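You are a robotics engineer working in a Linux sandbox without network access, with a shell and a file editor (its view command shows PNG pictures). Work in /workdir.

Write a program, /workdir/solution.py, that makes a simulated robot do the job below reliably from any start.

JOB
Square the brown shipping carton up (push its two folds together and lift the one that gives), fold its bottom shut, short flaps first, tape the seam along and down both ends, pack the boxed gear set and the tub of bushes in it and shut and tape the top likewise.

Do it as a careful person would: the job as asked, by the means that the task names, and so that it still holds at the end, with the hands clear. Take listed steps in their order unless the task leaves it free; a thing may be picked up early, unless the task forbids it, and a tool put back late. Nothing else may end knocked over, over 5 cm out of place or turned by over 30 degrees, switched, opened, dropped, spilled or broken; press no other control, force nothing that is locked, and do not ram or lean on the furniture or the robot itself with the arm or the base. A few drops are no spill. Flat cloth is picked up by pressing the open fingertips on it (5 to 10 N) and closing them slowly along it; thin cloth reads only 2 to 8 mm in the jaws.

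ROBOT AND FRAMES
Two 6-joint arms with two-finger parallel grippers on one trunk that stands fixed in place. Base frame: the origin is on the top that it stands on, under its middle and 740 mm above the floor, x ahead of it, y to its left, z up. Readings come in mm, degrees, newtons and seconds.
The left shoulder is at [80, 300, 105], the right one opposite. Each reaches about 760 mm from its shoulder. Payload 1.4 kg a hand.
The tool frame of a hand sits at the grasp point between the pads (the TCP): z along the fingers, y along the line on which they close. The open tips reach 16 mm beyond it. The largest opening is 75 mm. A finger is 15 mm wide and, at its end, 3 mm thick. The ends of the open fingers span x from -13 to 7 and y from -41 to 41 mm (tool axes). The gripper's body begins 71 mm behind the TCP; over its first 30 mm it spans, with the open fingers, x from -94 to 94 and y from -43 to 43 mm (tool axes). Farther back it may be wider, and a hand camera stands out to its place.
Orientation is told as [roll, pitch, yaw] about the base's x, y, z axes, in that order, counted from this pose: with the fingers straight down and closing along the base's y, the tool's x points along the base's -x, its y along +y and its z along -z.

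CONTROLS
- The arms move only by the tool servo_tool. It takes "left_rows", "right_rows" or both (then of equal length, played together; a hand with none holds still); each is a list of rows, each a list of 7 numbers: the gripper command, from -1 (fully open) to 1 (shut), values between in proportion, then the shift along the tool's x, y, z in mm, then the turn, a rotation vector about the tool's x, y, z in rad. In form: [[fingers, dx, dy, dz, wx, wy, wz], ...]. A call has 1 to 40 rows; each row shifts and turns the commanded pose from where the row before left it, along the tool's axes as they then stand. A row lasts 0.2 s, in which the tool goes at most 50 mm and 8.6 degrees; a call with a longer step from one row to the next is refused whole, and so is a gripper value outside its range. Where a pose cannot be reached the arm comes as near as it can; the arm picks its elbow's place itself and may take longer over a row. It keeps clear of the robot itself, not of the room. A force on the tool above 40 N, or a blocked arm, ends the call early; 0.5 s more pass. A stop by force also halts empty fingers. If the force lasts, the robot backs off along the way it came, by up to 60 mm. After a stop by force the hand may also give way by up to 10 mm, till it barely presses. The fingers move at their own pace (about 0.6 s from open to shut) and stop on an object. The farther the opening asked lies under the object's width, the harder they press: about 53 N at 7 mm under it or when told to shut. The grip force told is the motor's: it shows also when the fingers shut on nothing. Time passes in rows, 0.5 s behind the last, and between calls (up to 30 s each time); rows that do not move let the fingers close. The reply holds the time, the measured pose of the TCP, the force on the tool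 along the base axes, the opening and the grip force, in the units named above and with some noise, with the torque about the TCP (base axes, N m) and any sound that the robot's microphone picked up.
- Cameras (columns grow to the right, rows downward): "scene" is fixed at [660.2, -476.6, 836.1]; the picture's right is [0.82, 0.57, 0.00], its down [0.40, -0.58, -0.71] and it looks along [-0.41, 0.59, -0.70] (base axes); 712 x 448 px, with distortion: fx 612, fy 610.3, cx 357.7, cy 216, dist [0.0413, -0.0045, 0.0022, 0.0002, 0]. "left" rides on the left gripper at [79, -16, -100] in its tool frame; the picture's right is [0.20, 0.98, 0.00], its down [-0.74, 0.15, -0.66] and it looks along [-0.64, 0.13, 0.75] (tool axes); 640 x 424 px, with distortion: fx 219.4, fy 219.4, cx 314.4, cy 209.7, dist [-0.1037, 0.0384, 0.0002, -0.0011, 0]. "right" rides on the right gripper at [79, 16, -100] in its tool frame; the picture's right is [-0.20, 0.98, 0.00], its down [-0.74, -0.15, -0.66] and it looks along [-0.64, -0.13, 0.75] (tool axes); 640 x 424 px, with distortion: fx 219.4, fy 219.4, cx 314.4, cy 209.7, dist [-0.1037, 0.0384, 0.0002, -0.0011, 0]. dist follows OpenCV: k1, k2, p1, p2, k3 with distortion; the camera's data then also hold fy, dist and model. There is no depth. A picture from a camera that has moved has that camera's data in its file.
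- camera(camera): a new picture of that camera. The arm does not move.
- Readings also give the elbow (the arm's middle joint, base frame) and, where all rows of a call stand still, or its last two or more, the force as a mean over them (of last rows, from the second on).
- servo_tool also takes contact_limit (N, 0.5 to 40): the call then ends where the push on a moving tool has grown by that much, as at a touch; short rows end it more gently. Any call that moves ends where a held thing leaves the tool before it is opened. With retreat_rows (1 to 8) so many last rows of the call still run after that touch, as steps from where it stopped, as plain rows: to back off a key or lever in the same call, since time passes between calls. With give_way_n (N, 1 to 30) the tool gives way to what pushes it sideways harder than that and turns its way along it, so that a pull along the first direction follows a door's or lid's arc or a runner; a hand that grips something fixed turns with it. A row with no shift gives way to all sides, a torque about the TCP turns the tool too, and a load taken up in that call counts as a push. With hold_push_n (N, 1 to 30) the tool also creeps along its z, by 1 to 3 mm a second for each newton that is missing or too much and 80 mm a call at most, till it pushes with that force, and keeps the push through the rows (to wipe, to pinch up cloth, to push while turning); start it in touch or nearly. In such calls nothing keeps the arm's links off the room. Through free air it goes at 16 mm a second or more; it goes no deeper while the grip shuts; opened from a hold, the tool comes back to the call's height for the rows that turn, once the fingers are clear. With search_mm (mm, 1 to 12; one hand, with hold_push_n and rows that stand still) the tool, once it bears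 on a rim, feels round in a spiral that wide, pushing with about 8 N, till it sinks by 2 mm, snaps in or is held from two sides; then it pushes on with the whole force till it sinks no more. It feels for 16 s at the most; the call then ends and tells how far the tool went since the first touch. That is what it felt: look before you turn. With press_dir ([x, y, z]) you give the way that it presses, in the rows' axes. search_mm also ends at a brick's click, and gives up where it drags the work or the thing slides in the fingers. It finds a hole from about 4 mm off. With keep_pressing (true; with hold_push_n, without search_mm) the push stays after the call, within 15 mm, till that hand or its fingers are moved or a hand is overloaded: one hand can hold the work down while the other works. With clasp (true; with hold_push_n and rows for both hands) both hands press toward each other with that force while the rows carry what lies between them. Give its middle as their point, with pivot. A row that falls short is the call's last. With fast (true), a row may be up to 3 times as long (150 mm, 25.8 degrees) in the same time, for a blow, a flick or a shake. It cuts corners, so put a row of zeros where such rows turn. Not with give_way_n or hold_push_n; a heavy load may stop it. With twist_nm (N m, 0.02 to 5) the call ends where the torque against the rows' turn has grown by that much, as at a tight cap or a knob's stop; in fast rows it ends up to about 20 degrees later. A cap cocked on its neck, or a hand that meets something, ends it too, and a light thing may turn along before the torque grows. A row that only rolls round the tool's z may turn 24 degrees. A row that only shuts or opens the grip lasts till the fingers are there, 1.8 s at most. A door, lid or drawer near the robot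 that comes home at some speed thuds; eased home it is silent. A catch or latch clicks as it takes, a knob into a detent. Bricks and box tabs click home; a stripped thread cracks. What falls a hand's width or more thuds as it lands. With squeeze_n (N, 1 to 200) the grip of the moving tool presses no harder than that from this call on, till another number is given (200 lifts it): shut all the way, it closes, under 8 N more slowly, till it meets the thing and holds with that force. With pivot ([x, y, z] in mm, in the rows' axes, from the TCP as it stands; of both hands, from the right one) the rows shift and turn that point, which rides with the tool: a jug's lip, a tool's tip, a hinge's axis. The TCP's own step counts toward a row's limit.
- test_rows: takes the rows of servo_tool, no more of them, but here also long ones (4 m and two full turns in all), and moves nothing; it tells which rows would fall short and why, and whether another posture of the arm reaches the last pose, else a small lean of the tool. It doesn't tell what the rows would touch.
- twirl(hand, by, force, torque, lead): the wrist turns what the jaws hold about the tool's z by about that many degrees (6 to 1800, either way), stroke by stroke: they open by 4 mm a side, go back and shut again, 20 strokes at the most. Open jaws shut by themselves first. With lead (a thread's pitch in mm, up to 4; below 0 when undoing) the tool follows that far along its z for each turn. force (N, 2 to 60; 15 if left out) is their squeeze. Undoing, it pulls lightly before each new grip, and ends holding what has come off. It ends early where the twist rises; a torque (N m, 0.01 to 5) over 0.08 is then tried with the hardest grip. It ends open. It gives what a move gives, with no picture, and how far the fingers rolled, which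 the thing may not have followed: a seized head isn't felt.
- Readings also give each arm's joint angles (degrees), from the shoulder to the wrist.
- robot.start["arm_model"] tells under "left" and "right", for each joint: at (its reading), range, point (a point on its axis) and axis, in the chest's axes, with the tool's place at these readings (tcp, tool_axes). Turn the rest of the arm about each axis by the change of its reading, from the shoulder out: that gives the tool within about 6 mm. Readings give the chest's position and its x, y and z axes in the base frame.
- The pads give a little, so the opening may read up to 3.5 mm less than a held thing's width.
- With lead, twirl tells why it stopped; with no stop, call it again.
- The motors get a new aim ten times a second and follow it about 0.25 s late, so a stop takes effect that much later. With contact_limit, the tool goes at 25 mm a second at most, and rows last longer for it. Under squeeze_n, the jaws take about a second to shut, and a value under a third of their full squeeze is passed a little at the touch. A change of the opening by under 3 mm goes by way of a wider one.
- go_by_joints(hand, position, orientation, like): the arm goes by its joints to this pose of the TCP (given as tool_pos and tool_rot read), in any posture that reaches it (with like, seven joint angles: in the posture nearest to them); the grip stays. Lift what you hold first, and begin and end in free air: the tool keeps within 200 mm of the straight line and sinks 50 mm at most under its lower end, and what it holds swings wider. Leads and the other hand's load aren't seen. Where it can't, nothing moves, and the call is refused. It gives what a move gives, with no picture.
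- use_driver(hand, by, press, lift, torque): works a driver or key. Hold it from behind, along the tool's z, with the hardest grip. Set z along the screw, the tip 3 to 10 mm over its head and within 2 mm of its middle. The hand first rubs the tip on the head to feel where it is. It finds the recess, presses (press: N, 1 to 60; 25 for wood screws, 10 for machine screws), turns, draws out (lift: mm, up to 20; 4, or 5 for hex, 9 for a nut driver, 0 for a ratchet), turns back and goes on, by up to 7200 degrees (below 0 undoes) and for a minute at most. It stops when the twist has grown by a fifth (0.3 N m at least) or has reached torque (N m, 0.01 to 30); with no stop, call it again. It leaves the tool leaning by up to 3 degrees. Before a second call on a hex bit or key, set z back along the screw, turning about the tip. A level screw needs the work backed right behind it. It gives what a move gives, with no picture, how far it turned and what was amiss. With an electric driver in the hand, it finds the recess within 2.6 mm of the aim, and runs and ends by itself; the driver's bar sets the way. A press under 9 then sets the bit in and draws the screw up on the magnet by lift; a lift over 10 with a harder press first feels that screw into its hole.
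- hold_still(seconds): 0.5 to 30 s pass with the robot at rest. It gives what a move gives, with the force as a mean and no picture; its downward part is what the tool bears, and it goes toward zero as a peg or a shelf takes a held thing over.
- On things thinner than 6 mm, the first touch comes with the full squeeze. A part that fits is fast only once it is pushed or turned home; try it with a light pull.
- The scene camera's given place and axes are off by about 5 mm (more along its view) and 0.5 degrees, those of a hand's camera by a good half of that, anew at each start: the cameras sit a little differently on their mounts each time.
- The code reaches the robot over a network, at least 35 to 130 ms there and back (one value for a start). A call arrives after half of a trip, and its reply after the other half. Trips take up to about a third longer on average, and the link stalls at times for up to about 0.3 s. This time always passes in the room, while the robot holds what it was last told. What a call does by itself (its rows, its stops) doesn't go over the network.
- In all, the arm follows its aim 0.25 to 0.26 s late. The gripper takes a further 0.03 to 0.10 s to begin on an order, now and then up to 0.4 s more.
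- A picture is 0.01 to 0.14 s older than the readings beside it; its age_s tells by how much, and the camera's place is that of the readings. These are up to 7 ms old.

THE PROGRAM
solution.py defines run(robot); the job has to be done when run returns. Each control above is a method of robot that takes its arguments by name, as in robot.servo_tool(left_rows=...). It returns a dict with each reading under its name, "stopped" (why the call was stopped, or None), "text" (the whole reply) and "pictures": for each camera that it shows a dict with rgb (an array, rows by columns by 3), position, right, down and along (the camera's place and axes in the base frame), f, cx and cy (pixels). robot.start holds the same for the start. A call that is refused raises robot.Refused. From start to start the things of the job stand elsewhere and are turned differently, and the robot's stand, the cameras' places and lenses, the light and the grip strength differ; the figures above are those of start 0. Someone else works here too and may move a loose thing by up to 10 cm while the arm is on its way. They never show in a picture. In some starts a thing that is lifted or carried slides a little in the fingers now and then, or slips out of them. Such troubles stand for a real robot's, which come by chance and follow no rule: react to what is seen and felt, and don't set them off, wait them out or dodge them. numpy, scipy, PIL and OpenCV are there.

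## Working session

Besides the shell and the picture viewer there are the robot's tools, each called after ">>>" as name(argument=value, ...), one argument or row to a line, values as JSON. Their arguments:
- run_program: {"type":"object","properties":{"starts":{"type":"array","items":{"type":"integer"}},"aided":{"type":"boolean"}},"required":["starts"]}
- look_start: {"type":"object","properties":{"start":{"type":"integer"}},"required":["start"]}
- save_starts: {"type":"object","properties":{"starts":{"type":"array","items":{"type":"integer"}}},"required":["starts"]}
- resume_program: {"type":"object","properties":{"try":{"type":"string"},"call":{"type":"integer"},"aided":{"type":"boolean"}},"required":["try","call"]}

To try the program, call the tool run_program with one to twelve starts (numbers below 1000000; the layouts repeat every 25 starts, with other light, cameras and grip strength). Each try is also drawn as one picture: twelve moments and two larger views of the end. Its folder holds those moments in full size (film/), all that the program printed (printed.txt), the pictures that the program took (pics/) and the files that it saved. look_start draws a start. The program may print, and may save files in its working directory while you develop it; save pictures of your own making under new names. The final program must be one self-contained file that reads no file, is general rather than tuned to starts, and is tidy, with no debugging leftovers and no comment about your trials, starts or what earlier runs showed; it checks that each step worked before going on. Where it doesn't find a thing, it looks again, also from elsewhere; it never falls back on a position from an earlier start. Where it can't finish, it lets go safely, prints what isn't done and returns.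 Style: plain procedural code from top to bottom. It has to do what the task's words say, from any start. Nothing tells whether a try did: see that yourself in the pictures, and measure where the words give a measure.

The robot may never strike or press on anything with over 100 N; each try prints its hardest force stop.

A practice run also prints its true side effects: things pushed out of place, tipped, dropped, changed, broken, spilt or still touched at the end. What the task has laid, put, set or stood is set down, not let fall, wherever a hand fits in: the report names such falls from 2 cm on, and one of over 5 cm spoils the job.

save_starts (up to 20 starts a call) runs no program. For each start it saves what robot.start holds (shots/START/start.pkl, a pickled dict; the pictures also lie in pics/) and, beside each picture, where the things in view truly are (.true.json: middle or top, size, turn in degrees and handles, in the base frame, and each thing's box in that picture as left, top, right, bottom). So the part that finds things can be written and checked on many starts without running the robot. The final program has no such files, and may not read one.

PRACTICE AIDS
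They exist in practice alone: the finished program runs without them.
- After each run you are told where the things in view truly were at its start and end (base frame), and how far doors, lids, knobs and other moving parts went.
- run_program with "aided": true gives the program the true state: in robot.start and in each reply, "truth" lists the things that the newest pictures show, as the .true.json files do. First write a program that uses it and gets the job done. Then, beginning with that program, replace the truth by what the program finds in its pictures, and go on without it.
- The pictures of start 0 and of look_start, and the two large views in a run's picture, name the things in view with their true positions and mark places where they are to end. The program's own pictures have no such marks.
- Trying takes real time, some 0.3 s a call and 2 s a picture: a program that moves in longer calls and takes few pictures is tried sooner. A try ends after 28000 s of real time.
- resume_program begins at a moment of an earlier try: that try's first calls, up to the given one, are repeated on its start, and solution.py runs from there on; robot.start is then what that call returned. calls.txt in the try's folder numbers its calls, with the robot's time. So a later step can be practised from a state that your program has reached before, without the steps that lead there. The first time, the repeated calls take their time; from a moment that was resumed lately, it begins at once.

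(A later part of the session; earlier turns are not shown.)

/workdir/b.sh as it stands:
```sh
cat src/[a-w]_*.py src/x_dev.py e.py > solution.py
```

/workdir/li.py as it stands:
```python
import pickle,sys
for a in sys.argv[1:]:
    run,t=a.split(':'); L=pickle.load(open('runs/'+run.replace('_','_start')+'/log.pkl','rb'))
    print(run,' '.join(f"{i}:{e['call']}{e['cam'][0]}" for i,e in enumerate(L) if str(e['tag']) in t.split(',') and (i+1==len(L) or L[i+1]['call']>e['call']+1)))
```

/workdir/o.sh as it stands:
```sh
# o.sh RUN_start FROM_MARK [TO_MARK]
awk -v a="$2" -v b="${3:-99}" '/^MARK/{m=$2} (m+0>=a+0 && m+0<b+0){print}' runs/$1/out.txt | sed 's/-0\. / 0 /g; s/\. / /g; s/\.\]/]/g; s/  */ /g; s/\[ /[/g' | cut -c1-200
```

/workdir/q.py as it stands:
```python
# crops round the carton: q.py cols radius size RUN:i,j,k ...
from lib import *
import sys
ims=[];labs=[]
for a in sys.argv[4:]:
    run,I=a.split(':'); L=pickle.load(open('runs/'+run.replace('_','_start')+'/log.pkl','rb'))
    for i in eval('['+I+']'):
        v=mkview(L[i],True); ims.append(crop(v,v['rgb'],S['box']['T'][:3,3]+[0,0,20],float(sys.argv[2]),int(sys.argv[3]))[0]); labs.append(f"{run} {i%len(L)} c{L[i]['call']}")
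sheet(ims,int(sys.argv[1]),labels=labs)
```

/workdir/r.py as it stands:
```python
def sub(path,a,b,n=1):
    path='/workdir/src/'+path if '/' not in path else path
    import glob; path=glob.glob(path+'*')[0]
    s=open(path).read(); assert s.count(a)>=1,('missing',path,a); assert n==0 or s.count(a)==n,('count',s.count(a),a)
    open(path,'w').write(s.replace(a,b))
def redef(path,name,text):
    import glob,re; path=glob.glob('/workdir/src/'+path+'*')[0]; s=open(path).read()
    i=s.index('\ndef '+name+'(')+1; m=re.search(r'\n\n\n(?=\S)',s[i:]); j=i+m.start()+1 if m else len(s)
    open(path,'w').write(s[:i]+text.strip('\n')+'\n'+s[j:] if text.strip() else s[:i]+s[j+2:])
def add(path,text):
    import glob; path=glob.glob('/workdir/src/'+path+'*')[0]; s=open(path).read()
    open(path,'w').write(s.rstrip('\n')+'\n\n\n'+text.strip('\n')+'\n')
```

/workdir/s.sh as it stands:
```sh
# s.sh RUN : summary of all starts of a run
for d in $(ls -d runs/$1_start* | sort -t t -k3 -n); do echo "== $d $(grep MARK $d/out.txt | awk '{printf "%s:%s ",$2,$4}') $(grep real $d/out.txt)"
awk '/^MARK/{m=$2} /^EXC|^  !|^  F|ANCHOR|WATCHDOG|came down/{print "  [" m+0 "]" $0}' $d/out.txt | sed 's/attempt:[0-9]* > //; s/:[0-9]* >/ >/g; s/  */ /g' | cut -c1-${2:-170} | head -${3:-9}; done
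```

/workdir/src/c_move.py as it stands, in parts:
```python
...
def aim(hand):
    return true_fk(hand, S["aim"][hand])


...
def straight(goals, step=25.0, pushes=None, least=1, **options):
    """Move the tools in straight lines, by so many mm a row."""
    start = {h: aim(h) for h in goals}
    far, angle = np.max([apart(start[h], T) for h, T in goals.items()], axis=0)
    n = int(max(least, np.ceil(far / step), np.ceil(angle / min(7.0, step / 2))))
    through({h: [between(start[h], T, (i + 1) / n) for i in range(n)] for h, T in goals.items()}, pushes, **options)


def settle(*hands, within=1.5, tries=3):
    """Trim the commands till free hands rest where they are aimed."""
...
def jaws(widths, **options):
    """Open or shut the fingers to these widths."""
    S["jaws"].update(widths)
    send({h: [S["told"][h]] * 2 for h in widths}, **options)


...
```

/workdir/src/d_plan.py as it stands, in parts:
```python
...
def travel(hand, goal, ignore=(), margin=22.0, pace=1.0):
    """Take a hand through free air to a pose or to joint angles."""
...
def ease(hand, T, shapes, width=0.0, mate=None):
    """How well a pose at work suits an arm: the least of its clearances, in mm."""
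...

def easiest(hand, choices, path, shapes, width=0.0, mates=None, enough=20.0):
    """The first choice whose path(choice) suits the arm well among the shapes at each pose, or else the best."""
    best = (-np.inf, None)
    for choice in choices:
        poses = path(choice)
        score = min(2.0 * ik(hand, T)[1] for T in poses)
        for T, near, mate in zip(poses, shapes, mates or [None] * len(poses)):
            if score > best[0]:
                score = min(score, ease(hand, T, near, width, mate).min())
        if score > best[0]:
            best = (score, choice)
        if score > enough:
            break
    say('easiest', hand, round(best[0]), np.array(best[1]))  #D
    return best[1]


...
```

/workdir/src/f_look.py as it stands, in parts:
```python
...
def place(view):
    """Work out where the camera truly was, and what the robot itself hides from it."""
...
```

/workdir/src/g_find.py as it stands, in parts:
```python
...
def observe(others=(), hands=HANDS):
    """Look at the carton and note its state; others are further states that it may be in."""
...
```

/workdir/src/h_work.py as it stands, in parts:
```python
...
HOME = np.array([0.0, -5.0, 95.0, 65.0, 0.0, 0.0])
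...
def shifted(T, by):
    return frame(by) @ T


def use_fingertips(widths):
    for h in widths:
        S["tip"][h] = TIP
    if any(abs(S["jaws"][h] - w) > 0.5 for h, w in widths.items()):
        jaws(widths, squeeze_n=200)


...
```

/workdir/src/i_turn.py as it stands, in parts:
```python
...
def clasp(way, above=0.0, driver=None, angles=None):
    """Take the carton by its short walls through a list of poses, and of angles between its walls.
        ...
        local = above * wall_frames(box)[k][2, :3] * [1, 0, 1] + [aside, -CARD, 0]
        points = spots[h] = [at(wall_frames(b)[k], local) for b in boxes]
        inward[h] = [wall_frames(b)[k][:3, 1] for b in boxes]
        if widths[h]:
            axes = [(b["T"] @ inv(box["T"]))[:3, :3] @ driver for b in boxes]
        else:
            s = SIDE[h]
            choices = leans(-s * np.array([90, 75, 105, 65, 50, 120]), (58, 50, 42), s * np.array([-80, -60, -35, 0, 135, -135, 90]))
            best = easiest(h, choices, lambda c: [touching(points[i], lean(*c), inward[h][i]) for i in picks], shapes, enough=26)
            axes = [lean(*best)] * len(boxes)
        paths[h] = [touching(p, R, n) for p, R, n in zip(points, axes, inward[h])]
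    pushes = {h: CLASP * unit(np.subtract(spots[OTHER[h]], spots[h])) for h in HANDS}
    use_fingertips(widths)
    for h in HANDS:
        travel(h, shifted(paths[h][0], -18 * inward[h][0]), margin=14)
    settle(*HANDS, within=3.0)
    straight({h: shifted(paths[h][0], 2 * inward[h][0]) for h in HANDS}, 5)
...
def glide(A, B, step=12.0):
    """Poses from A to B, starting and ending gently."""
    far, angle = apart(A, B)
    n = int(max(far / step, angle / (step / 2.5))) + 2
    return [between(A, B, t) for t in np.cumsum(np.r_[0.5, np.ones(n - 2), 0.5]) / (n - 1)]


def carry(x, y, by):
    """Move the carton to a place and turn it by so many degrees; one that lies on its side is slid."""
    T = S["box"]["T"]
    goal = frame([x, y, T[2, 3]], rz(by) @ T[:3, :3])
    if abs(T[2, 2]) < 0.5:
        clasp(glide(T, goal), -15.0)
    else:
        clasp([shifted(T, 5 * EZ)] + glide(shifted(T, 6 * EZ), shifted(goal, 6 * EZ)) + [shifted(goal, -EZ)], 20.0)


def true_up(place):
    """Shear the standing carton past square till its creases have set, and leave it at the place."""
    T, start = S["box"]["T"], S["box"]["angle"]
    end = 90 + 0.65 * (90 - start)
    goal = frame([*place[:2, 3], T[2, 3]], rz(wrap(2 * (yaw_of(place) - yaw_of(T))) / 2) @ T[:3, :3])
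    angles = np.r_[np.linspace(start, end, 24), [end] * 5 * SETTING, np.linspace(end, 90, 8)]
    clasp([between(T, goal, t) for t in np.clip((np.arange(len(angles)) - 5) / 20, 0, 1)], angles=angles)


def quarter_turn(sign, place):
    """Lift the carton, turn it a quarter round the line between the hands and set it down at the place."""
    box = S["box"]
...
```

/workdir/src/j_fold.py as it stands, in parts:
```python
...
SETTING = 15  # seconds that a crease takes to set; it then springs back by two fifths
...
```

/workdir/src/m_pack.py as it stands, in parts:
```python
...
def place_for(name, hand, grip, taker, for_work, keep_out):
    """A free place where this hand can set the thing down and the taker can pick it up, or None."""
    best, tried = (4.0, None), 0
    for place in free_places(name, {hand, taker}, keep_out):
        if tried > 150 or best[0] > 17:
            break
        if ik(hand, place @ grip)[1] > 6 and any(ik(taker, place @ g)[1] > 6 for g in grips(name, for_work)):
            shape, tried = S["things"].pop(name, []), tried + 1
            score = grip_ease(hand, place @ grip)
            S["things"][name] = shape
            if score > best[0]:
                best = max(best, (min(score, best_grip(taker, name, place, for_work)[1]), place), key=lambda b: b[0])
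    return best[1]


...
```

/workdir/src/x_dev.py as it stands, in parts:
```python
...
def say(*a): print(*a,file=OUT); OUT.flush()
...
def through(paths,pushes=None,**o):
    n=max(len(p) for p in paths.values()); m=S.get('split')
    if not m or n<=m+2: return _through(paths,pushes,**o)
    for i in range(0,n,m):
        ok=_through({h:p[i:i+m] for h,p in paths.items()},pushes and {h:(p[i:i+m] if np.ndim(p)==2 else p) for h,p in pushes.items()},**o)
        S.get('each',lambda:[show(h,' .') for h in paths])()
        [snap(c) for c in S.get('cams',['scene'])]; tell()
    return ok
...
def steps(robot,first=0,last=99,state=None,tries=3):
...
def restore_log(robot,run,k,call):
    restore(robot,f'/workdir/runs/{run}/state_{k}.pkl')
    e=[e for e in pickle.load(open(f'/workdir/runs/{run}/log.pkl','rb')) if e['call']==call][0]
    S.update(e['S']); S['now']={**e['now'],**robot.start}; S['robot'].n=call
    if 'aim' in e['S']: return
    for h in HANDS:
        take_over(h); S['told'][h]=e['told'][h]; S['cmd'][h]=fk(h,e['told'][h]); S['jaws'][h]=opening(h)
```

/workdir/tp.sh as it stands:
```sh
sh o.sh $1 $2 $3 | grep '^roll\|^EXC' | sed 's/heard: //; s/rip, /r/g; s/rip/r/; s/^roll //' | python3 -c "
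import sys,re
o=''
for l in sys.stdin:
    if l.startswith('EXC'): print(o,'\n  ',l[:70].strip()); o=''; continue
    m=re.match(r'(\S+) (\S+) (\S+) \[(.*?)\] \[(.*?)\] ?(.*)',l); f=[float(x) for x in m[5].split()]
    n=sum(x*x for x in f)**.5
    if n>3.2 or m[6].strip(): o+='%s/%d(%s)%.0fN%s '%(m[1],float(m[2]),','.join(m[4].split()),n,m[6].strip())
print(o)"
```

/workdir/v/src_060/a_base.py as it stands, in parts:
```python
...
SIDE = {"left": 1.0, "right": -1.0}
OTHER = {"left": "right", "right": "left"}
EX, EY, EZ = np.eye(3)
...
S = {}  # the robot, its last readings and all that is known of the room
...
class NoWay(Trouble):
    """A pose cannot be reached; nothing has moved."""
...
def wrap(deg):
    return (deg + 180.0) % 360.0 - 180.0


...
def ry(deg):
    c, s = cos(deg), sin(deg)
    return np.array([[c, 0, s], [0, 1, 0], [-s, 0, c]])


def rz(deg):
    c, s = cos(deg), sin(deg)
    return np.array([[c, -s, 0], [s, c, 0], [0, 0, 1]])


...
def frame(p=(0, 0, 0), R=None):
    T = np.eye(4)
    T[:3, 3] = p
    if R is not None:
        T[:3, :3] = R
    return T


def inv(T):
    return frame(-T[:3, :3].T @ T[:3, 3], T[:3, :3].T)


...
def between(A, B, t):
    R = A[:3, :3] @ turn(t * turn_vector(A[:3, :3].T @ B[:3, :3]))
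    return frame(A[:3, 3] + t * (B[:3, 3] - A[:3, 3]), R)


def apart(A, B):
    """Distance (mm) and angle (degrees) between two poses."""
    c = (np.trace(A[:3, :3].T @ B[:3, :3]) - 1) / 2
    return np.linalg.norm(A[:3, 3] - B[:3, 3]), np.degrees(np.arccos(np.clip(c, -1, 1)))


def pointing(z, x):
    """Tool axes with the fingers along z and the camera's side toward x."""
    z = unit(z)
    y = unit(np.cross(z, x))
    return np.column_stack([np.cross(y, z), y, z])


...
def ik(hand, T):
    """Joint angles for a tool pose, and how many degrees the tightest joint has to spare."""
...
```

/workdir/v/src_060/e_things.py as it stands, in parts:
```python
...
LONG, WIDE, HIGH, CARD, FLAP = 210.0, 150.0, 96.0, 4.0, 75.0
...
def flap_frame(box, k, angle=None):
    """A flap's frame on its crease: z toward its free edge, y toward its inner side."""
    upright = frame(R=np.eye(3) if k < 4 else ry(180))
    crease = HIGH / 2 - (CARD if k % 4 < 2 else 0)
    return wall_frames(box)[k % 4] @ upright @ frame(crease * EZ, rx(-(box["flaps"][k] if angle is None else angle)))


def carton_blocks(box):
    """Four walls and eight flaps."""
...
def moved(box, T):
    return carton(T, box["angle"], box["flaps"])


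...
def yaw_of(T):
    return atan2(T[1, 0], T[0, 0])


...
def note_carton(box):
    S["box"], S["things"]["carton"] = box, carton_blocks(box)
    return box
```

```bash
cd /workdir && python3 - <<'EOF'
from r import *
sub('d_','mates=None, enough=20.0):','mates=None, enough=20.0, least=-1e3):')
sub('d_','''  #D
    return best[1]''','''  #D
    if best[0] < least:
        raise NoWay("the %s hand has no room" % hand)
    return best[1]''')
sub('i_','shapes, enough=26)','shapes, enough=26, least=7)')
redef('i_','carry','''
def brought_to(place):
    """The carton's pose at a place, turned the shorter way."""
    T = S["box"]["T"]
    return frame([*place[:2, 3], T[2, 3]], rz(wrap(2 * (yaw_of(place) - yaw_of(T))) / 2) @ T[:3, :3])


def tug(place):
    """Drag the carton toward a place by one of its flaps, where the two hands cannot get at its walls."""
    box = S["box"]
    pinches = [flap_frame(box, k) @ frame([x, -CARD / 2, FLAP - 10], ry(slant) @ pointing(-EZ, way * EX))
               for k in loose_flaps(box) for x in (0, -45, 45) for slant in (0, -25, 25, -50, 50) for way in (1, -1)]
    for share in (1.0, 0.5):
        goal = moved(box, between(box["T"], brought_to(place), share))
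        ends = [(D, carton_blocks(b)) for D, b in ((np.eye(4), box), (goal["T"] @ inv(box["T"]), goal))]
        options = [(min(ease(h, D @ T @ frame(back * EZ), shapes, 50.0).min() for D, shapes in ends for back in (0, -45)), h, T)
                   for h in HANDS for T in pinches if ik(h, T)[1] > 5]
        score, hand, T = max(options, key=lambda option: option[0], default=(0, None, None))
        if score > 4:
            break
    else:
        raise NoWay("the carton is out of reach")
    say('tug', hand, round(score), share, T[:3, 3])  #D
    use_fingertips({hand: 50.0})
    travel(OTHER[hand], HOME + [15 * SIDE[OTHER[hand]], -10, 10, 0, 0, 0], margin=14)
    travel(hand, T @ frame(-45 * EZ), margin=14)
    settle(hand, within=3.0)
    straight({hand: T}, 8)
    jaws({hand: 0.0})
    through({hand: [P @ inv(box["T"]) @ T for P in glide(box["T"], goal["T"], 8)]})
    jaws({hand: 50.0})
    straight({hand: aim(hand) @ frame(-45 * EZ)}, 10)
    note_carton(goal)


def carry(place):
    """Move the carton to a place; one that lies on its side is slid."""
    T, goal = S["box"]["T"], brought_to(place)
    try:
        if abs(T[2, 2]) < 0.5:
            clasp(glide(T, goal), -15.0)
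        else:
            clasp([shifted(T, 5 * EZ)] + glide(shifted(T, 6 * EZ), shifted(goal, 6 * EZ)) + [shifted(goal, -EZ)], 20.0)
    except NoWay:
        tug(place)
''')
redef('i_','true_up','''
def true_up(place):
    """Shear the standing carton past square till its creases have set, and leave it at the place."""
    T, start = S["box"]["T"], S["box"]["angle"]
    end = 90 + 0.65 * (90 - start)
    angles = np.r_[np.linspace(start, end, 24), [end] * 5 * SETTING, np.linspace(end, 90, 8)]
    try:
        clasp([between(T, brought_to(place), t) for t in np.clip((np.arange(len(angles)) - 5) / 20, 0, 1)], angles=angles)
    except NoWay:
        tug(place)
''')
sub('p_','''        T = S["box"]["T"]
        by = wrap(2 * (yaw_of(place) - yaw_of(T))) / 2
        if np.linalg.norm((place - T)[:2, 3]) < within and abs(by) < degrees:
            return
        carry(*place[:2, 3], by)''','''        far, angle = apart(S["box"]["T"], brought_to(place))
        if far < within and angle < degrees:
            return
        carry(place)''')
EOF
cat > e.py <<'EOF'
def trial(robot):
    restore_log(robot,'082_start6',3,CALL); S['far']=True
    observe()
    steps(robot,3,99,True,3)
EOF
python3 li.py 082_6:3 | tail -3; cp runs/078_start6/state_3.pkl runs/082_start6/; cat src/g_find.py
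```

```text
082_6 2:211r 5:222r 8:233r 11:244r


# ---------------------------------------------------------------- finding the things

SLANT = frame([0, -96, 0], rx(-28))  # the leaflet's face
LOOKS = {
    "gear set": [("white orange", 0.35, lattice(np.linspace(-44, 44, 9), [-20, -7, 7, 20], 36)), ("white", 0.2, border(47, 23, 36)),
                 ("warm", 0.2, border(47, 22, 8)), ("table", 0.25, border(68, 43, 18))],
    "tub": [("blue pale white", 0.25, ring(0, 0, 38, 11)), ("blue", 0.3, ring(0, 0, 38, 23)), ("blue pale", 0.2, ring(0, 0, 15, 21)),
            ("table", 0.25, ring(0, 0, 19, 44))],
    "gun": [("red", 0.25, ring(33, 8, 54, 26)), ("orange", 0.25, ring(33, 8, 50, 46)),
            ("red", 0.3, lattice(np.arange(-145, -40, 7), -17, 29)), ("table", 0.2, lattice(np.arange(-165, -60, 12), [-58, 24], 15))],
    "held gun": [("red", 0.3, ring(33, 8, 53, 34)), ("orange card", 0.3, ring(33, 8, 53, 42)), ("orange card", 0.1, ring(33, 8, 53, 51)),
                 ("red", 0.3, lattice(np.arange(-148, -39, 9), -17, [18, 29, 40]))],
    "leaflet": [("white", 0.35, at(SLANT, lattice(np.linspace(-200, 200, 17), 0, [8, 290]))),
                ("white", 0.2, at(SLANT, lattice([-203, 203], 0, np.linspace(8, 290, 6)))),
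                ("table", 0.25, lattice(np.linspace(-200, 200, 17), -110, 0)), ("table", 0.2, lattice([-226, 226], [-95, -80, -65], 0))],
    "flat": [("card", 0.3, lattice(np.linspace(-150, 150, 9), np.linspace(-90, 90, 5), 10)), ("card", 0.35, border(170, 114, 10)),
             ("table", 0.35, border(193, 136, 10))]}
CORNERS = lattice([-1, 1], [-1, 1], [-1, 1])
OUTLINES = {"gear set": "warm", "tub": "blue pale", "gun": "red orange"}


def outline(name, T):
    if name == "gun":
        return drum(T @ frame([33, 8, 0]), 54, 5, 53) + [block(T, [-153, -28, 14], [-33, -6, 44])]
    length, width, height = GOODS[name]
    if name == "tub":
        return drum(T, width / 2, height - 10, height) + drum(T, width / 2 - 3, 0, height - 10)
    return [block(T, [-length / 2, -width / 2, 0], [length / 2, width / 2, height])]


def note(name, T):
    """Keep where a thing is, and keep the arms off it."""
    S[name] = T
    if name == "gun":
        S["things"][name] = [block(T, [-154, -30, 0], [-20, -4, 48]), block(T, [-30, -63, 0], [154, 63, 58])]
    elif name == "leaflet":
        S["things"][name] = [block(T @ SLANT, [-210, 0, 0], [210, 10, 300]), block(T, [-210, -40, 0], [210, 96, 100])]
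    else:
        length, width, height = GOODS[name]
        S["things"][name] = [block(T, [-length / 2, -width / 2, 0], [length / 2, width / 2, height])]
    return T


def find(views, name, middle, span, yaws=None):
    """Where a loose thing lies, or None if the views do not show it."""
    if yaws is None:
        yaws = {"tub": [0], "gear set": np.arange(0, 180, 6), "gun": np.arange(0, 360, 4)}[name]
    rough = locate(views, LOOKS[name], middle, span, yaws, 5.0)
    x, share = fit(views, lambda x: outline(name, rough @ spot(*x)), OUTLINES[name], [8, 8, 0.01 if name == "tub" else 6], (9, 6, 4))
    score = match(views, LOOKS[name], rough @ spot(*x))
    say('find', name, (rough @ spot(*x))[:2, 3], round(yaw_of(rough) + x[2]), x, round(score, 2), round(share, 2))  #D
    return rough @ spot(*x) if score > 0.3 and share > 0.3 else None


def draw_postures():
    """Postures to look from, with each hand camera's frame in them."""
    qs = RANDOM.uniform([-110, -35, 55, -5, -62, -108], [110, 40, 135, 83, 62, 108], (14000, 6))
    qs = S["postures"] = qs[np.abs(qs[:, 1:4].sum(1) - 165) < 48]
    poses = np.array([fk("left", q) for q in qs])
    for h in HANDS:
        mount = inv(read_pose(h)) @ camera_frame(S["now"]["pictures"][h])
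        S["eyes"][h] = frame(foot(h) - foot("left")) @ poses @ mount


def outlook(hand, points):
    """For each posture, the share of the points in the free part of the picture, their distance and how steeply it looks."""
    eyes = S["eyes"][hand]
    X = (points - eyes[:, None, :3, 3]) @ eyes[:, :3, :3]
    u, v = (X[..., k] / np.maximum(X[..., 2], 1) for k in (0, 1))
    free = (np.abs(u) < 1.35) & (v > -0.95) & (v < np.where(np.abs(u) > 0.85, 0.6, -0.08))
    line = eyes[:, :3, 3] - points.mean(0)
    return free.mean(1), np.linalg.norm(line, axis=1), atan2(line[:, 2], np.hypot(line[:, 0], line[:, 1]))


def go_to_best(hand, costs, clearance=40.0):
    """Go to the cheapest posture that is well clear of everything."""
    gap = room(hand)
    good = (q for q in S["postures"][np.argsort(costs)[:600]] if gap(q) > clearance and fk(hand, q)[2, 3] > 90)
    for q, _ in zip(good, range(3)):
        try:
            return travel(hand, q, margin=18)
        except NoWay:
            continue
    raise Trouble("the %s hand finds no place to look from" % hand)


def watch(hand, points, steep=55.0, aside=-999.0, front=EZ):
    """Turn a hand's camera on the points: from their front, so far to the hand's own side, and near the present posture."""
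    share, distance, slope = outlook(hand, points)
    way = np.abs(S["postures"] - S["aim"][hand]).max(1)
    side = SIDE[hand] * (S["eyes"][hand][:, 1] @ [0, 30, 100, 1] - points[:, 1].mean())
    before = (S["eyes"][hand][:, :3, 3] - points.mean(0)) @ front
    go_to_best(hand, 6 * (1 - share) + np.abs(distance - 340) / 120 + np.maximum(steep - slope, 0) / 15 + way / 90
               + np.maximum(aside - side, 0) / 30 + np.maximum(100 - before, 0) / 15)


def survey():
    """Take pictures of the whole table, and of the flat carton from many postures."""
    reach = max(read_pose(h)[0, 3] for h in HANDS)
    S["things"] = {"unseen": [block(np.eye(4), [-900, -900, 0], [900, 900, 55]), block(np.eye(4), [-900, -900, 0], [-150, 900, 900]),
                              block(frame([reach, 0, 100], ry(25)), [0, -900, -100], [500, 900, 900])]}
    sides = {h: border(150, 130, 20) + [170, 500 * SIDE[h], 0] for h in HANDS}
    views = []
    for h in HANDS:
        watch(h, sides[h])
    views += take("scene", *HANDS)
    for h in HANDS:
        watch(h, border(130, 170, 20) + [190, 0, 0])
        views += take(h)
        balance(views)
        middle = locate(views, LOOKS["flat"], (200, 0), (200, 350), np.arange(0, 180, 3), 8.0)
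        share, distance, slope = outlook(h, at(middle, border(180, 123, 10)))
        used = [S["aim"][h]]
        for _ in range(9):
            novelty = np.min([np.linalg.norm((S["postures"] - q) / [25, 18, 20, 22, 30, 60], axis=1) for q in used], axis=0)
            way = np.abs(S["postures"] - S["aim"][h]).max(1)
            go_to_best(h, 20 * np.maximum(0.65 - share, 0) + np.maximum(distance - 330, 0) / 120 + np.maximum(35 - slope, 0) / 4
                       - novelty + way / 150, 30.0)
            used.append(S["aim"][h])
            views += take(h)
        watch(h, sides[h] + [110, -130 * SIDE[h], 0])
        views += take(h)
    views += take("scene")
    balance(views)
    return views, middle


def flat_at(middle):
    return lying(middle @ frame([-(LONG + WIDE) / 2, 0, 0]), FLAT)


def on_table(T):
    return spot(T[0, 3], T[1, 3], yaw_of(T))


def slot_darkness(views, middle):
    """How dark the flat carton is where the slots between the flaps of its upper layer would be."""
    ys = np.r_[-118:-55:9, 64:120:9]
    points = at(middle, lattice(np.arange(-16, 17, 2) - (LONG - WIDE) / 2, ys, 10)).reshape(-1, len(ys), 3)
    depths = []
    for view in views:
        light = sample(view["light"], project(view, points))[:, seen(view, points).all(0)]
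        depths += list(np.median(light, axis=0) - light[4:-4].min(0)) if light.size else []
    return np.median(depths) if depths else 0.0


def map_table(views):
    """Find the blue table top, the leaflet that stands on it and the wall behind that."""
    xs, ys = np.arange(-420, 700, 8.0), np.arange(-900, 900, 8.0)
    blue = evidence(views, "table", lattice(xs, ys, 0)).reshape(len(xs), len(ys)) > 0.2
    cells = np.argwhere(cv2.morphologyEx(blue.astype(np.uint8), cv2.MORPH_OPEN, np.ones((7, 7))))
    middle, size, yaw = cv2.minAreaRect(np.column_stack([xs[cells[:, 0]], ys[cells[:, 1]]]).astype(np.float32))
    top = spot(*middle, wrap(4 * yaw) / 4)
    half = np.abs(rz(yaw - yaw_of(top))[:2, :2] @ size) / 2 + 4
    S["table"] = (top, half)
    leaflet = locate(views, LOOKS["leaflet"], middle, half, np.arange(0, 360, 4), 8.0)
    leaflet = locate(views, LOOKS["leaflet"], leaflet[:2, 3], (16, 16), yaw_of(leaflet) + np.arange(-4, 4.5), 3.0)
    say('table', top[:2, 3], half, 'leaflet', leaflet[:2, 3], round(yaw_of(leaflet)), match(views, LOOKS["leaflet"], leaflet).round(2))  #D
    if match(views, LOOKS["leaflet"], leaflet) > 0.2:
        note("leaflet", leaflet)
        back = np.sign(leaflet[0, 1]) * half[0]
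        S["things"]["wall"] = [block(top, [back, -2000, 0], [2 * back, 2000, 1500])]


def inside_table(points):
    """How far each point lies within the table's edge."""
    top, half = S["table"]
    return (half - np.abs(at(inv(top), points)[..., :2])).min(-1)


def look_round():
    """Measure the robot's errors and find all things."""
    views, middle = survey()
    flat, share = calibrate(views, flat_at(middle))
    middle = on_table(flat["T"])
    if slot_darkness(views, middle @ spot(0, 0, 180)) > slot_darkness(views, middle):
        flat, share = calibrate(views, flat_at(middle @ spot(0, 0, 180)))
    found = {name: find(views, name, (220, 0), (280, 700)) for name in OUTLINES}
    if share < 0.8 or any(T is None for T in found.values()):
        raise Trouble("not all things are seen clearly")
    S["things"] = {}
    note_carton(flat)
    for name, T in found.items():
        note(name, T)
    S["gun's place"] = found["gun"]
    map_table(views)


def seek(name):
    """Look over the whole table for a loose thing that is not where it was."""
    for middle in (S[name][:3, 3], [200, 0, 0], [200, 450, 0], [200, -450, 0]):
        hands = [h for h in HANDS if SIDE[h] * middle[1] > -100 and not len(S["held"][h])]
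        for h in hands:
            watch(h, border(110, 110, 20) + middle, aside=60 * (len(hands) - 1) or -999)
        T = find(shaded(take("scene", *hands), S["things"]["carton"]), name, (220, 0), (280, 700))
        if T is not None:
            return note(name, T)
    raise Trouble("the %s is not to be seen" % name)


# ---------------------------------------------------------------- following the carton

def varied(box, x):
    """The carton shifted, turned and sheared, and with its flaps bent, by the parts of x."""
    T, angle = box["T"], box["angle"] + x[3]
    rise = abs(T[2, 1]) * WIDE / 2 * (sin(angle) - sin(box["angle"]))
    return carton(frame(T[:3, 3] + [x[0], x[1], rise], rz(x[2]) @ T[:3, :3]), angle, box["flaps"] + x[4:])


def loose_flaps(box):
    """The flaps that are on top and not taped, long ones first."""
    return [k for k in (2, 3, 0, 1, 6, 7, 4, 5) if box["T"][2, 2] * (1 if k < 4 else -1) > 0.5 and k not in S["taped"]]


def carton_points(box):
    return np.vstack([at(T, lattice([-1, 0, 1], 0, [-1, 0, 1]) * (half - 4)) for T, half in carton_blocks(box)])


def flap_angle(views, box, k):
    """The angle at which a flap's rim lies on edges in the views, with card just inside it."""
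    others = carton_blocks(box)
    w = others.pop(4 + k)[1][0]
    rim = np.vstack([lattice(np.linspace(6 - w, w - 6, 14), -CARD / 2, FLAP), lattice([-w, w], -CARD / 2, [35, 50, 65])])
    inward = np.where(rim[:, 2:] == FLAP, -EZ, -np.sign(rim[:, :1]) * EX)
    angles = np.arange(-30, 120, 2.0)
    points, inner, along = (np.array([at(flap_frame(box, k, a), p) for a in angles])
                            for p in (rim, rim + 7 * inward, rim + np.cross(inward, EY)))
    scores = -np.abs(angles - box["flaps"][k]) / 150
    for view in views:
        eye, uv = view["T"][:3, 3], project(view, points)
        far = np.linalg.norm(points - eye, axis=2)
        free = first_hit(eye, unit(points - eye).reshape(-1, 3), others)[0].reshape(far.shape) > far - 3
        normal = unit(project(view, along) - uv + 1e-9)[..., ::-1] * [-1, 1]
        line = uv + np.array([-1.8, 0, 1.8])[:, None, None, None] * normal
        contrast = np.tanh(np.ptp(sample(view["light"], line), axis=0) / 0.25 + np.ptp(sample(view["warmth"], line), axis=0) / 80)
        card = suit(view, "card orange", project(view, inner))
        scores += min(2 * view["f"] / far.mean(), 1) * (seen(view, points, uv) * free * (contrast - 0.25 - 0.7 * (1 - card))).mean(1)
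    return angles[scores.argmax()]


def cover_card(views, box, span):
    """The carton, shifted, turned and sheared till it covers most of the card in the views and least of all else."""
    worths = []
    for view in views:
        far = np.linalg.norm((view["T"] - box["T"])[:3, 3])
        card = likeness(view, "card orange")[::COARSE, ::COARSE] / 255
        worths.append((2 * card - 1) * (view["depth"] > far) * view["rays"][..., 2] ** 2 * (far / view["f"]) ** 2)

    def covered(box):
        corners = np.array([at(T, CORNERS * half) for T, half in carton_blocks(box)])
        masks = [np.zeros(worth.shape, np.uint8) for worth in worths]
        for view, mask in zip(views, masks):
            for uv in (project(view, corners) * 16 / COARSE).astype(np.int32):
                cv2.fillConvexPoly(mask, cv2.convexHull(uv), 1, shift=4)
        return sum((mask * worth).sum() for mask, worth in zip(masks, worths))

    best = covered(box)
    for spread in np.geomspace(span / 2.5, 3, 450):
        trial = varied(box, np.r_[spread * RANDOM.normal(size=4) * RANDOM.choice([0.2, 1], 4) * [1, 1, 0.5, 0.7], np.zeros(8)])
        score = covered(trial) if 10 < trial["angle"] < 160 else best
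        if score > best:
            best, box = score, trial
    return box


def fit_carton(views, box, span):
    """The carton as the views show it, starting from a guess, and how well that fits."""
    here, flat = on_table(box["T"]), box["angle"] < 10
    if flat:
        box = flat_at(locate(views, LOOKS["flat"], here[:2, 3], (span, span), yaw_of(here) + np.arange(-0.3 * span, 0.3 * span + 1, 3)))
    else:
        box = cover_card(views, box, span)
    bends = [6 if k in loose_flaps(box) else 0.001 if k in S["taped"] else 1 for k in range(8)]
    doubt = np.r_[10, 10, 5, np.array([6.0] + bends) * (0.001 if flat else 1)]
    for reaches in ((16, 11, 7), (7, 5, 4)):
        x, share = fit(views, lambda x: carton_blocks(varied(box, x)), "card orange", doubt, reaches, not flat)
        box = varied(box, x)
        for k in loose_flaps(box) if reaches[0] > 10 else []:
            covered = k % 4 < 2 and box["flaps"][k // 4 * 4 + np.array([2, 3])].max() > 70
            box["flaps"][k] = 90 if covered else flap_angle(views, box, k)
    return box, share * (-3 < box["angle"] < 150)


def fit_shut(views, box):
    """The carton as the views show it, if it is near its place and its flaps are as known; and how well that fits."""
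    def near(x):
        return varied(box, np.r_[x, np.zeros(8)])

    x, share = fit(views, lambda x: carton_blocks(near(x)), "card orange", [8, 8, 4, 3], (18, 13, 9, 6, 4))
    return near(x), share


def observe(others=(), hands=HANDS):
    """Look at the carton and note its state; others are further states that it may be in."""
    views = []
    if abs(S["box"]["T"][2, 2]) < 0.5 and not S["taped"]:
        others = [*others, *(lying(low_fold(S["box"]), a) for a in (FLAT, 65, 45, 95, 25))]
    for steep, span in ((38, 110), (60, 250)):
        for h in hands:
            watch(h, carton_points(S["box"])[::3], steep, 130)
        views += take("scene", *hands)
        best = (None, 0.0)
        for guess in (S["box"], *others):
            if best[1] < 0.75:
                best = max(best, fit_carton(views, guess, span), key=lambda found: found[1])
        judge(*best)  #D
        if best[1] > 0.55:
            return note_carton(best[0])
    raise Trouble("the carton is not seen as it should be")
```

```bash
cd /workdir && python3 - <<'EOF'
from r import *
sub('i_','''               for k in loose_flaps(box) for x in''','''               for k in np.flatnonzero(box["flaps"] < 65) for x in''')
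EOF
sed -i 's/CALL/244/' e.py; sh b.sh
```

```text
(no output)
```

>>> resume_program(
  try="082_start6",
  call=244,
  aided=true,
)

```text
start 6: the program ran to its end; ended at 1652 s after 634 calls; force stops 0; side effects: none; picture: runs/083_start6/film.png
truly, at the start (base frame, mm): boxed gear set middle [175.0, 201.0, 18.0], turned -137.0 degrees; brown shipping carton inside top [95.0, -91.0, 79.0], turned -101.0 degrees; tub of bushes middle [144.0, 93.0, 19.0], turned 86.0 degrees; brown shipping carton back top flap middle [191.0, -264.0, 11.0], turned to 0.0 degrees (shut 90.0, open 0.0); red tape gun middle [224.0, -470.0, 29.0], turned 11.0 degrees; brown shipping carton front top flap middle [221.0, -117.0, 2.0], turned to 0.0 degrees (shut 90.0, open 0.0); brown shipping carton back wall middle [107.0, -247.0, 11.0], turned to 178.0 degrees (shut 90.0, open 0.0); carton leaflet middle [464.0, -108.0, 133.0], turned -100.0 degrees; brown shipping carton left top flap middle [223.0, -86.0, 8.0], turned to 0.0 degrees (shut 90.0, open 0.0); brown shipping carton left wall middle [142.0, -70.0, 8.0], turned to 2.0 degrees (shut 90.0, open 0.0); brown shipping carton right bottom flap middle [20.0, -260.0, 4.0], turned to -0.0 degrees (shut 90.0, open 0.0); brown shipping carton back bottom flap middle [22.0, -230.0, 11.0], turned to 0.0 degrees (shut 90.0, open 0.0); brown shipping carton front bottom flap middle [51.0, -83.0, 2.0], turned to 0.0 degrees (shut 90.0, open 0.0); blue motor lead middle [149.0, 520.0, 3.0]; brown shipping carton left bottom flap middle [61.0, -54.0, 8.0], turned to 0.0 degrees (shut 90.0, open 0.0); blue plug middle [25.0, 494.0, 7.0], turned 90.0 degrees
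truly, at the end (base frame, mm): brown shipping carton middle [294.0, 34.0, 50.0], turned -143.0 degrees; brown shipping carton right top flap middle [190.0, 53.0, 94.0], turned to 89.7 degrees (shut 90.0, open 0.0); brown shipping carton front top flap middle [271.0, 65.0, 98.0], turned to 90.0 degrees (shut 90.0, open 0.0); brown shipping carton right wall middle [160.0, 29.0, 50.0], turned to 87.4 degrees (shut 90.0, open 0.0); red tape gun middle [166.0, -133.0, 29.0], turned -15.0 degrees; brown shipping carton left top flap middle [301.0, 134.0, 94.0], turned to 89.7 degrees (shut 90.0, open 0.0); brown shipping carton back top flap middle [220.0, 122.0, 98.0], turned to 90.0 degrees (shut 90.0, open 0.0); brown shipping carton left wall middle [331.0, 158.0, 50.0], turned to 87.4 degrees (shut 90.0, open 0.0); brown shipping carton back wall middle [197.0, 153.0, 50.0], turned to 92.6 degrees (shut 90.0, open 0.0); carton leaflet middle [467.0, -110.0, 133.0], turned -100.0 degrees
truly, parts that move: brown shipping carton back top flap turns from 90 (shut) to 0 (open) degrees: 0 at the start, -0.2 to 90.3 on the way, 90 at the end; brown shipping carton front top flap turns from 90 (shut) to 0 (open) degrees: 0 at the start, -7 to 90.3 on the way, 90 at the end; brown shipping carton back wall turns from 90 (shut) to 0 (open) degrees: 178 at the start, 87.6 to 178 on the way, 92.6 at the end; brown shipping carton left top flap turns from 90 (shut) to 0 (open) degrees: 0 at the start, 0 to 128.6 on the way, 89.7 at the end; brown shipping carton left wall turns from 90 (shut) to 0 (open) degrees: 2 at the start, 2 to 92.4 on the way, 87.4 at the end; brown shipping carton right bottom flap turns from 90 (shut) to 0 (open) degrees: -0 at the start, -0 to 149.8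 on the way, 89.7 at the end; brown shipping carton back bottom flap turns from 90 (shut) to 0 (open) degrees: 0 at the start, -31.7 to 90.3 on the way, 90 at the end; brown shipping carton front bottom flap turns from 90 (shut) to 0 (open) degrees: 0 at the start, -18.2 to 90.4 on the way, 90 at the end
Could not tape the top: the tape does not lie along the seam and down both ends
Could not tape the top: the tape does not lie along the seam and down both ends
Could not tape the top: the tape does not lie along the seam and down both ends
```

```bash
cd /workdir; sh s.sh 083; sh o.sh 083_start6 0 4 | head -50
```

```text
== runs/083_start6 4:309 5:434 6:484 7:516 8:552 9:607  real 1636
 [5] ! 466 ['the right forearm leant on something, up to 6 N']
 [9]EXC Trouble('the tape does not lie along the seam and down both ends') tape:2409
 [9]EXC Trouble('the tape does not lie along the seam and down both ends') tape:2409
 [9]EXC Trouble('the tape does not lie along the seam and down both ends') tape:2409
 V 0.72 [209 108 123] yaw -68 a 71 [16 27 -7 -16 2 -2 1 1] | err [8 4 -1] 0.9 -1.3 [-1 0 1 0 0 -1 1 0]
easiest left 2 [-65 42 135]
tug right 34 1.0 [141.4 57.9 235.2]
 V 0.69 [225 98 123] yaw -90 a 79 [18 27 -5 -15 2 -1 3 1] | err [8 6 -1] 0.9 -1.7 [0 1 2 1 0 0 3 0]
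easiest left 13 [45 52 180]
easiest right 13 [0 52 180]
bend 150 [-2 -7]
 T [219 90 124] rpy [0 0 -91] a 87.4 [150 148 -8 -16 1 -1 0 2]
 V 0.7 [227 96 123] yaw -90 a 87 [96 96 -8 -14 2 -1 3 2] | err [9 5 -1] 1.0 -0.1 [-1 0 0 2 1 0 3 1]
easiest left 18 [-75 42 -135]
easiest right 31 [90 58 -135]
slack 6.4
 on [1 -11 15] [19 -2 16]
 on [12 -14 15] [16 5 16]
 T [239 87 130] rpy [0 0 -149] a 92.4 [91 91 -8 -16 1 -1 0 1]
 V 0.79 [248 92 122] yaw -148 a 91 [90 89 -7 -15 3 0 2 1] | err [8 6 -2] 1.0 -1.3 [-1 -1 1 2 2 1 1 0]
easiest left 26 [-90 50 -35]
easiest right 30 [90 58 -135]
slack 9.8
 on [3 -15 16] [-3 5 26]
 on [1 -16 15] [-2 5 26]
 T [241 87 124] rpy [0 0 -141] a 87.4 [91 91 -8 -16 1 -1 0 1]
 V 0.74 [250 94 121] yaw -141 a 87 [89 88 -8 -15 4 1 1 0] | err [10 6 -3] 0.6 -0.8 [-3 -2 0 1 3 2 0 -1]
easiest left 28 [0 60 90]
easiest right 25 [30 60 60]
bend 40.0 [1 6]
 T [242 91 123] rpy [0 0 -142] a 87.9 [91 91 36 31 1 -1 0 1]
bend 92 [-4 -5]
 T [241 92 123] rpy [0 0 -142] a 87.9 [91 91 90 90 1 -1 2 -0]
 V 0.77 [251 98 121] yaw -141 a 87 [88 88 51 53 4 0 1 -0] | err [10 6 -2] 1.0 -0.5 [-3 -2 -2 0 2 1 -1 0]
```

```bash
cd /workdir && sh tp.sh 083_start6 4 5; sh o.sh 083_start6 4 5 | grep '^tape\|^move'; echo; sh tp.sh 083_start6 9;  sh o.sh 083_start6 9 | grep '^tape\|^move'; sh o.sh 083_start6 5 9 | grep '^packed'; python3 li.py 083_6:9 083_6:4
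```

```text
-121/-55(-121,-1,-53)6N -119/-9(-117,3,-10)6Nrr -94/12(-91,1,11)7Nr -55/12(-37,0,10)9Nrr -17/12(0,-2,8)7Nrr 22/12(40,-4,10)8Nrrr 60/12(76,-2,9)6Nrr 94/12(105,0,9)6Nr 121/-13(119,3,-13)6Nr 121/-55(119,2,-52)7Nr 121/-55(118,2,-55)6N 121/-55(118,-1,-53)6Nsnap 
move gun right [180 -120] -15
tape [43 53 68 71 77 77 80 77 75 76 79 79 80 85 86 83 84]
tape [32 32 33 33 35 36]

-121/-55(-123,-1,-54)5N -121/-55(-119,0,-54)7Nr -119/-9(-116,1,-8)6Nsnap, rr -94/12(-88,4,9)6Nr  
   EXC Trouble('the tape does not lie along the seam and down both ends')
-137/-55(-137,-2,-58)4N -121/-55(-119,0,-49)6N -119/-9(-112,1,-5)6N -121/-55(-113,0,-54)6N -119/-9(-115,-4,-6)7N -121/-55(-119,1,-58)3N -121/-55(-116,0,-58)6Nr -119/-9(-115,-2,-14)7Nsnap, rr -119/3(-116,-1,-3)4N -94/19(-90,-1,16)4N -94/12(-89,0,11)6Nr  
   EXC Trouble('the tape does not lie along the seam and down both ends')
-137/-55(-137,-2,-57)3N -121/-55(-119,0,-51)6N -119/-9(-115,2,-7)6N -121/-55(-115,1,-56)6N -119/-9(-115,-3,-6)6N -137/-55(-133,1,-54)3N -121/-55(-122,-1,-59)5N -121/-55(-115,1,-61)7Nr -119/-9(-116,-2,-13)6Nsnap, rr -94/12(-94,1,12)7Nr  
   EXC Trouble('the tape does not lie along the seam and down both ends')

move gun right [180 -120] -15
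tape [31 28 0 -1 -1 -1 0 -1 -2 -2 -2 -1 -2 -3 -2 -1 -3]
tape [30 28 1 -1 -1 -1 -1 -1 -2 -2 -2 -2 -2 -2 -2 -1 -3]
tape [34 26 0 -1 -1 -1 -1 -2 -3 -2 -1 -3 -3 -2 -1 -1 -2]
packed gear set 4825
packed tub 1475
083_6 85:619r 87:624s 89:637s 91:644s 93:649s 95:660s 97:668s 100:675l 102:681r 104:699s 107:709r 110:720r 112:726s 114:735s 117:742l 119:747r 121:780s 124:790r 127:801r 129:807s 131:814s 134:821l 136:827r 138:857s 141:867r 144:878r
083_6 19:314s 21:320s 23:323s 25:335s 27:340s 29:348s 32:355l 34:363r 36:399s 39:409r 40:411l 42:417s 44:425s 46:429s
```

View /workdir/runs/083_start6/film.png

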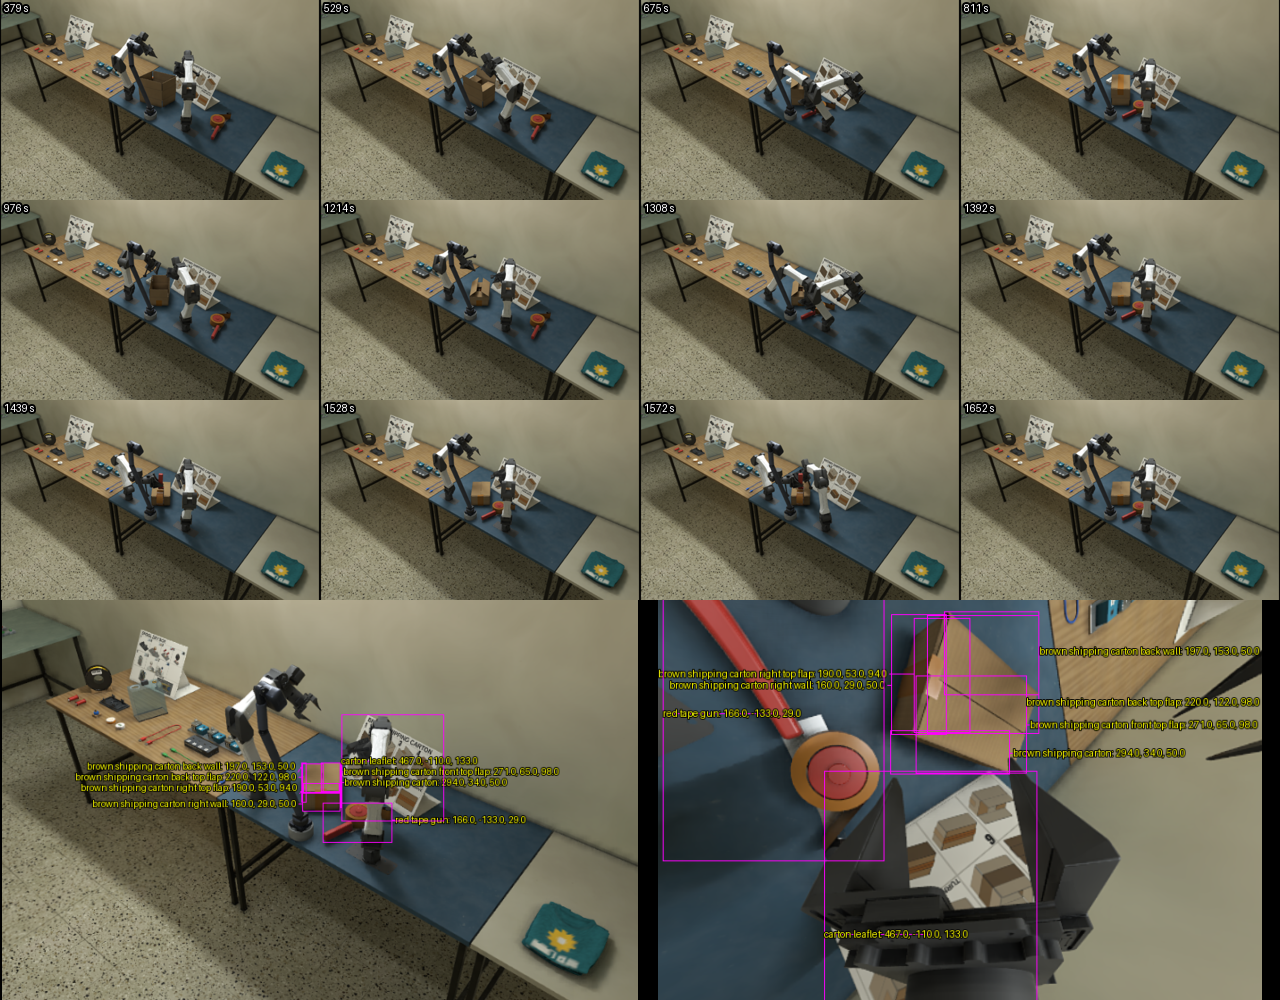

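```bash
cd /workdir && sh tp.sh 069_start9 4 5; sh tp.sh 069_start9 9; sh tp.sh 069_start0 9; python3 q.py 4 150 360 083_6:40,104,105,106,121,122,123,140
```

```text
-121/-50(-116,0,-51)6Nr -118/-9(-113,2,-14)6Nr -118/3(-116,2,-3)3N -118/23(-118,1,18)3N -93/12(-91,2,10)9Nr 0/12(-4,3,8)9Nrrrrr 60/12(54,4,9)7Nrrr 60/12(57,4,9)6N 94/12(89,4,9)6Nrr 110/12(104,4,9)6Nr 121/-13(120,2,-13)7Nr 121/-50(120,2,-48)7Nrr 121/-50(119,2,-50)7N 121/-50(120,1,-50)7Nsnap 
-137/-50(-141,0,-44)5N -121/-50(-118,-1,-52)6Nr -120/-9(-117,1,-19)7Nr -95/12(-92,2,7)10Nr 0/12(-4,2,6)7Nrrrrr 60/12(54,3,6)6Nrrr 60/12(57,2,6)5N 94/12(86,5,6)6Nr 110/12(103,4,6)5Nr 121/-13(119,3,-17)7Nr 121/-50(118,2,-50)6Nrr 121/-50(118,2,-53)7Nsnap, r 
-121/-50(-120,-4,-46)6N -121/-50(-117,-1,-50)7Nr -119/-9(-115,-1,-11)7Nr -119/3(-115,-2,1)5N -119/23(-117,-4,25)3N -94/19(-96,-6,27)3N -94/12(-94,1,10)6Nr 0/12(-11,2,8)5Nrrrrr 60/12(52,2,8)4Nrrr 60/12(56,2,9)4Nr 94/12(85,1,8)5Nr 110/12(102,1,9)5Nr 121/-13(118,1,-14)6Nr 121/-50(117,-1,-44)5Nr 121/-50(116,-2,-46)6N 121/-50(119,-2,-45)6Nsnap  
   EXC Trouble('the tape does not hold the flaps from end to end') attemp
-121/-50(-115,1,-48)7N -117/-9(-114,1,-10)6N -137/-12(-129,1,-12)3N -137/-50(-132,1,-46)6N -121/-50(-113,2,-54)8N -115/-9(-107,4,-15)8N -137/-12(-125,3,-18)3N -137/-50(-128,1,-50)4N -121/-50(-107,4,-58)11N -109/-9(-96,4,-20)9N -137/-12(-124,3,-21)4N  
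   EXC Trouble('the tape does not hold the flaps from end to end') attemp
-121/-50(-114,4,-54)6Nr -116/-9(-113,1,-15)7Nr -116/3(-114,0,-3)4N -91/12(-91,3,8)7Nr 0/12(-9,5,6)6Nrrrrr 60/12(48,4,8)5Nrrr 60/12(51,4,8)5N 94/12(81,5,9)5Nrr 110/12(100,5,9)6Nr 121/-13(120,0,-14)6Nr 121/-50(119,-2,-46)6Nrr 121/-50(119,0,-47)6N 121/-50(120,0,-49)6Nsnap  
   EXC Trouble('the tape does not hold the flaps from end to end') attemp
```

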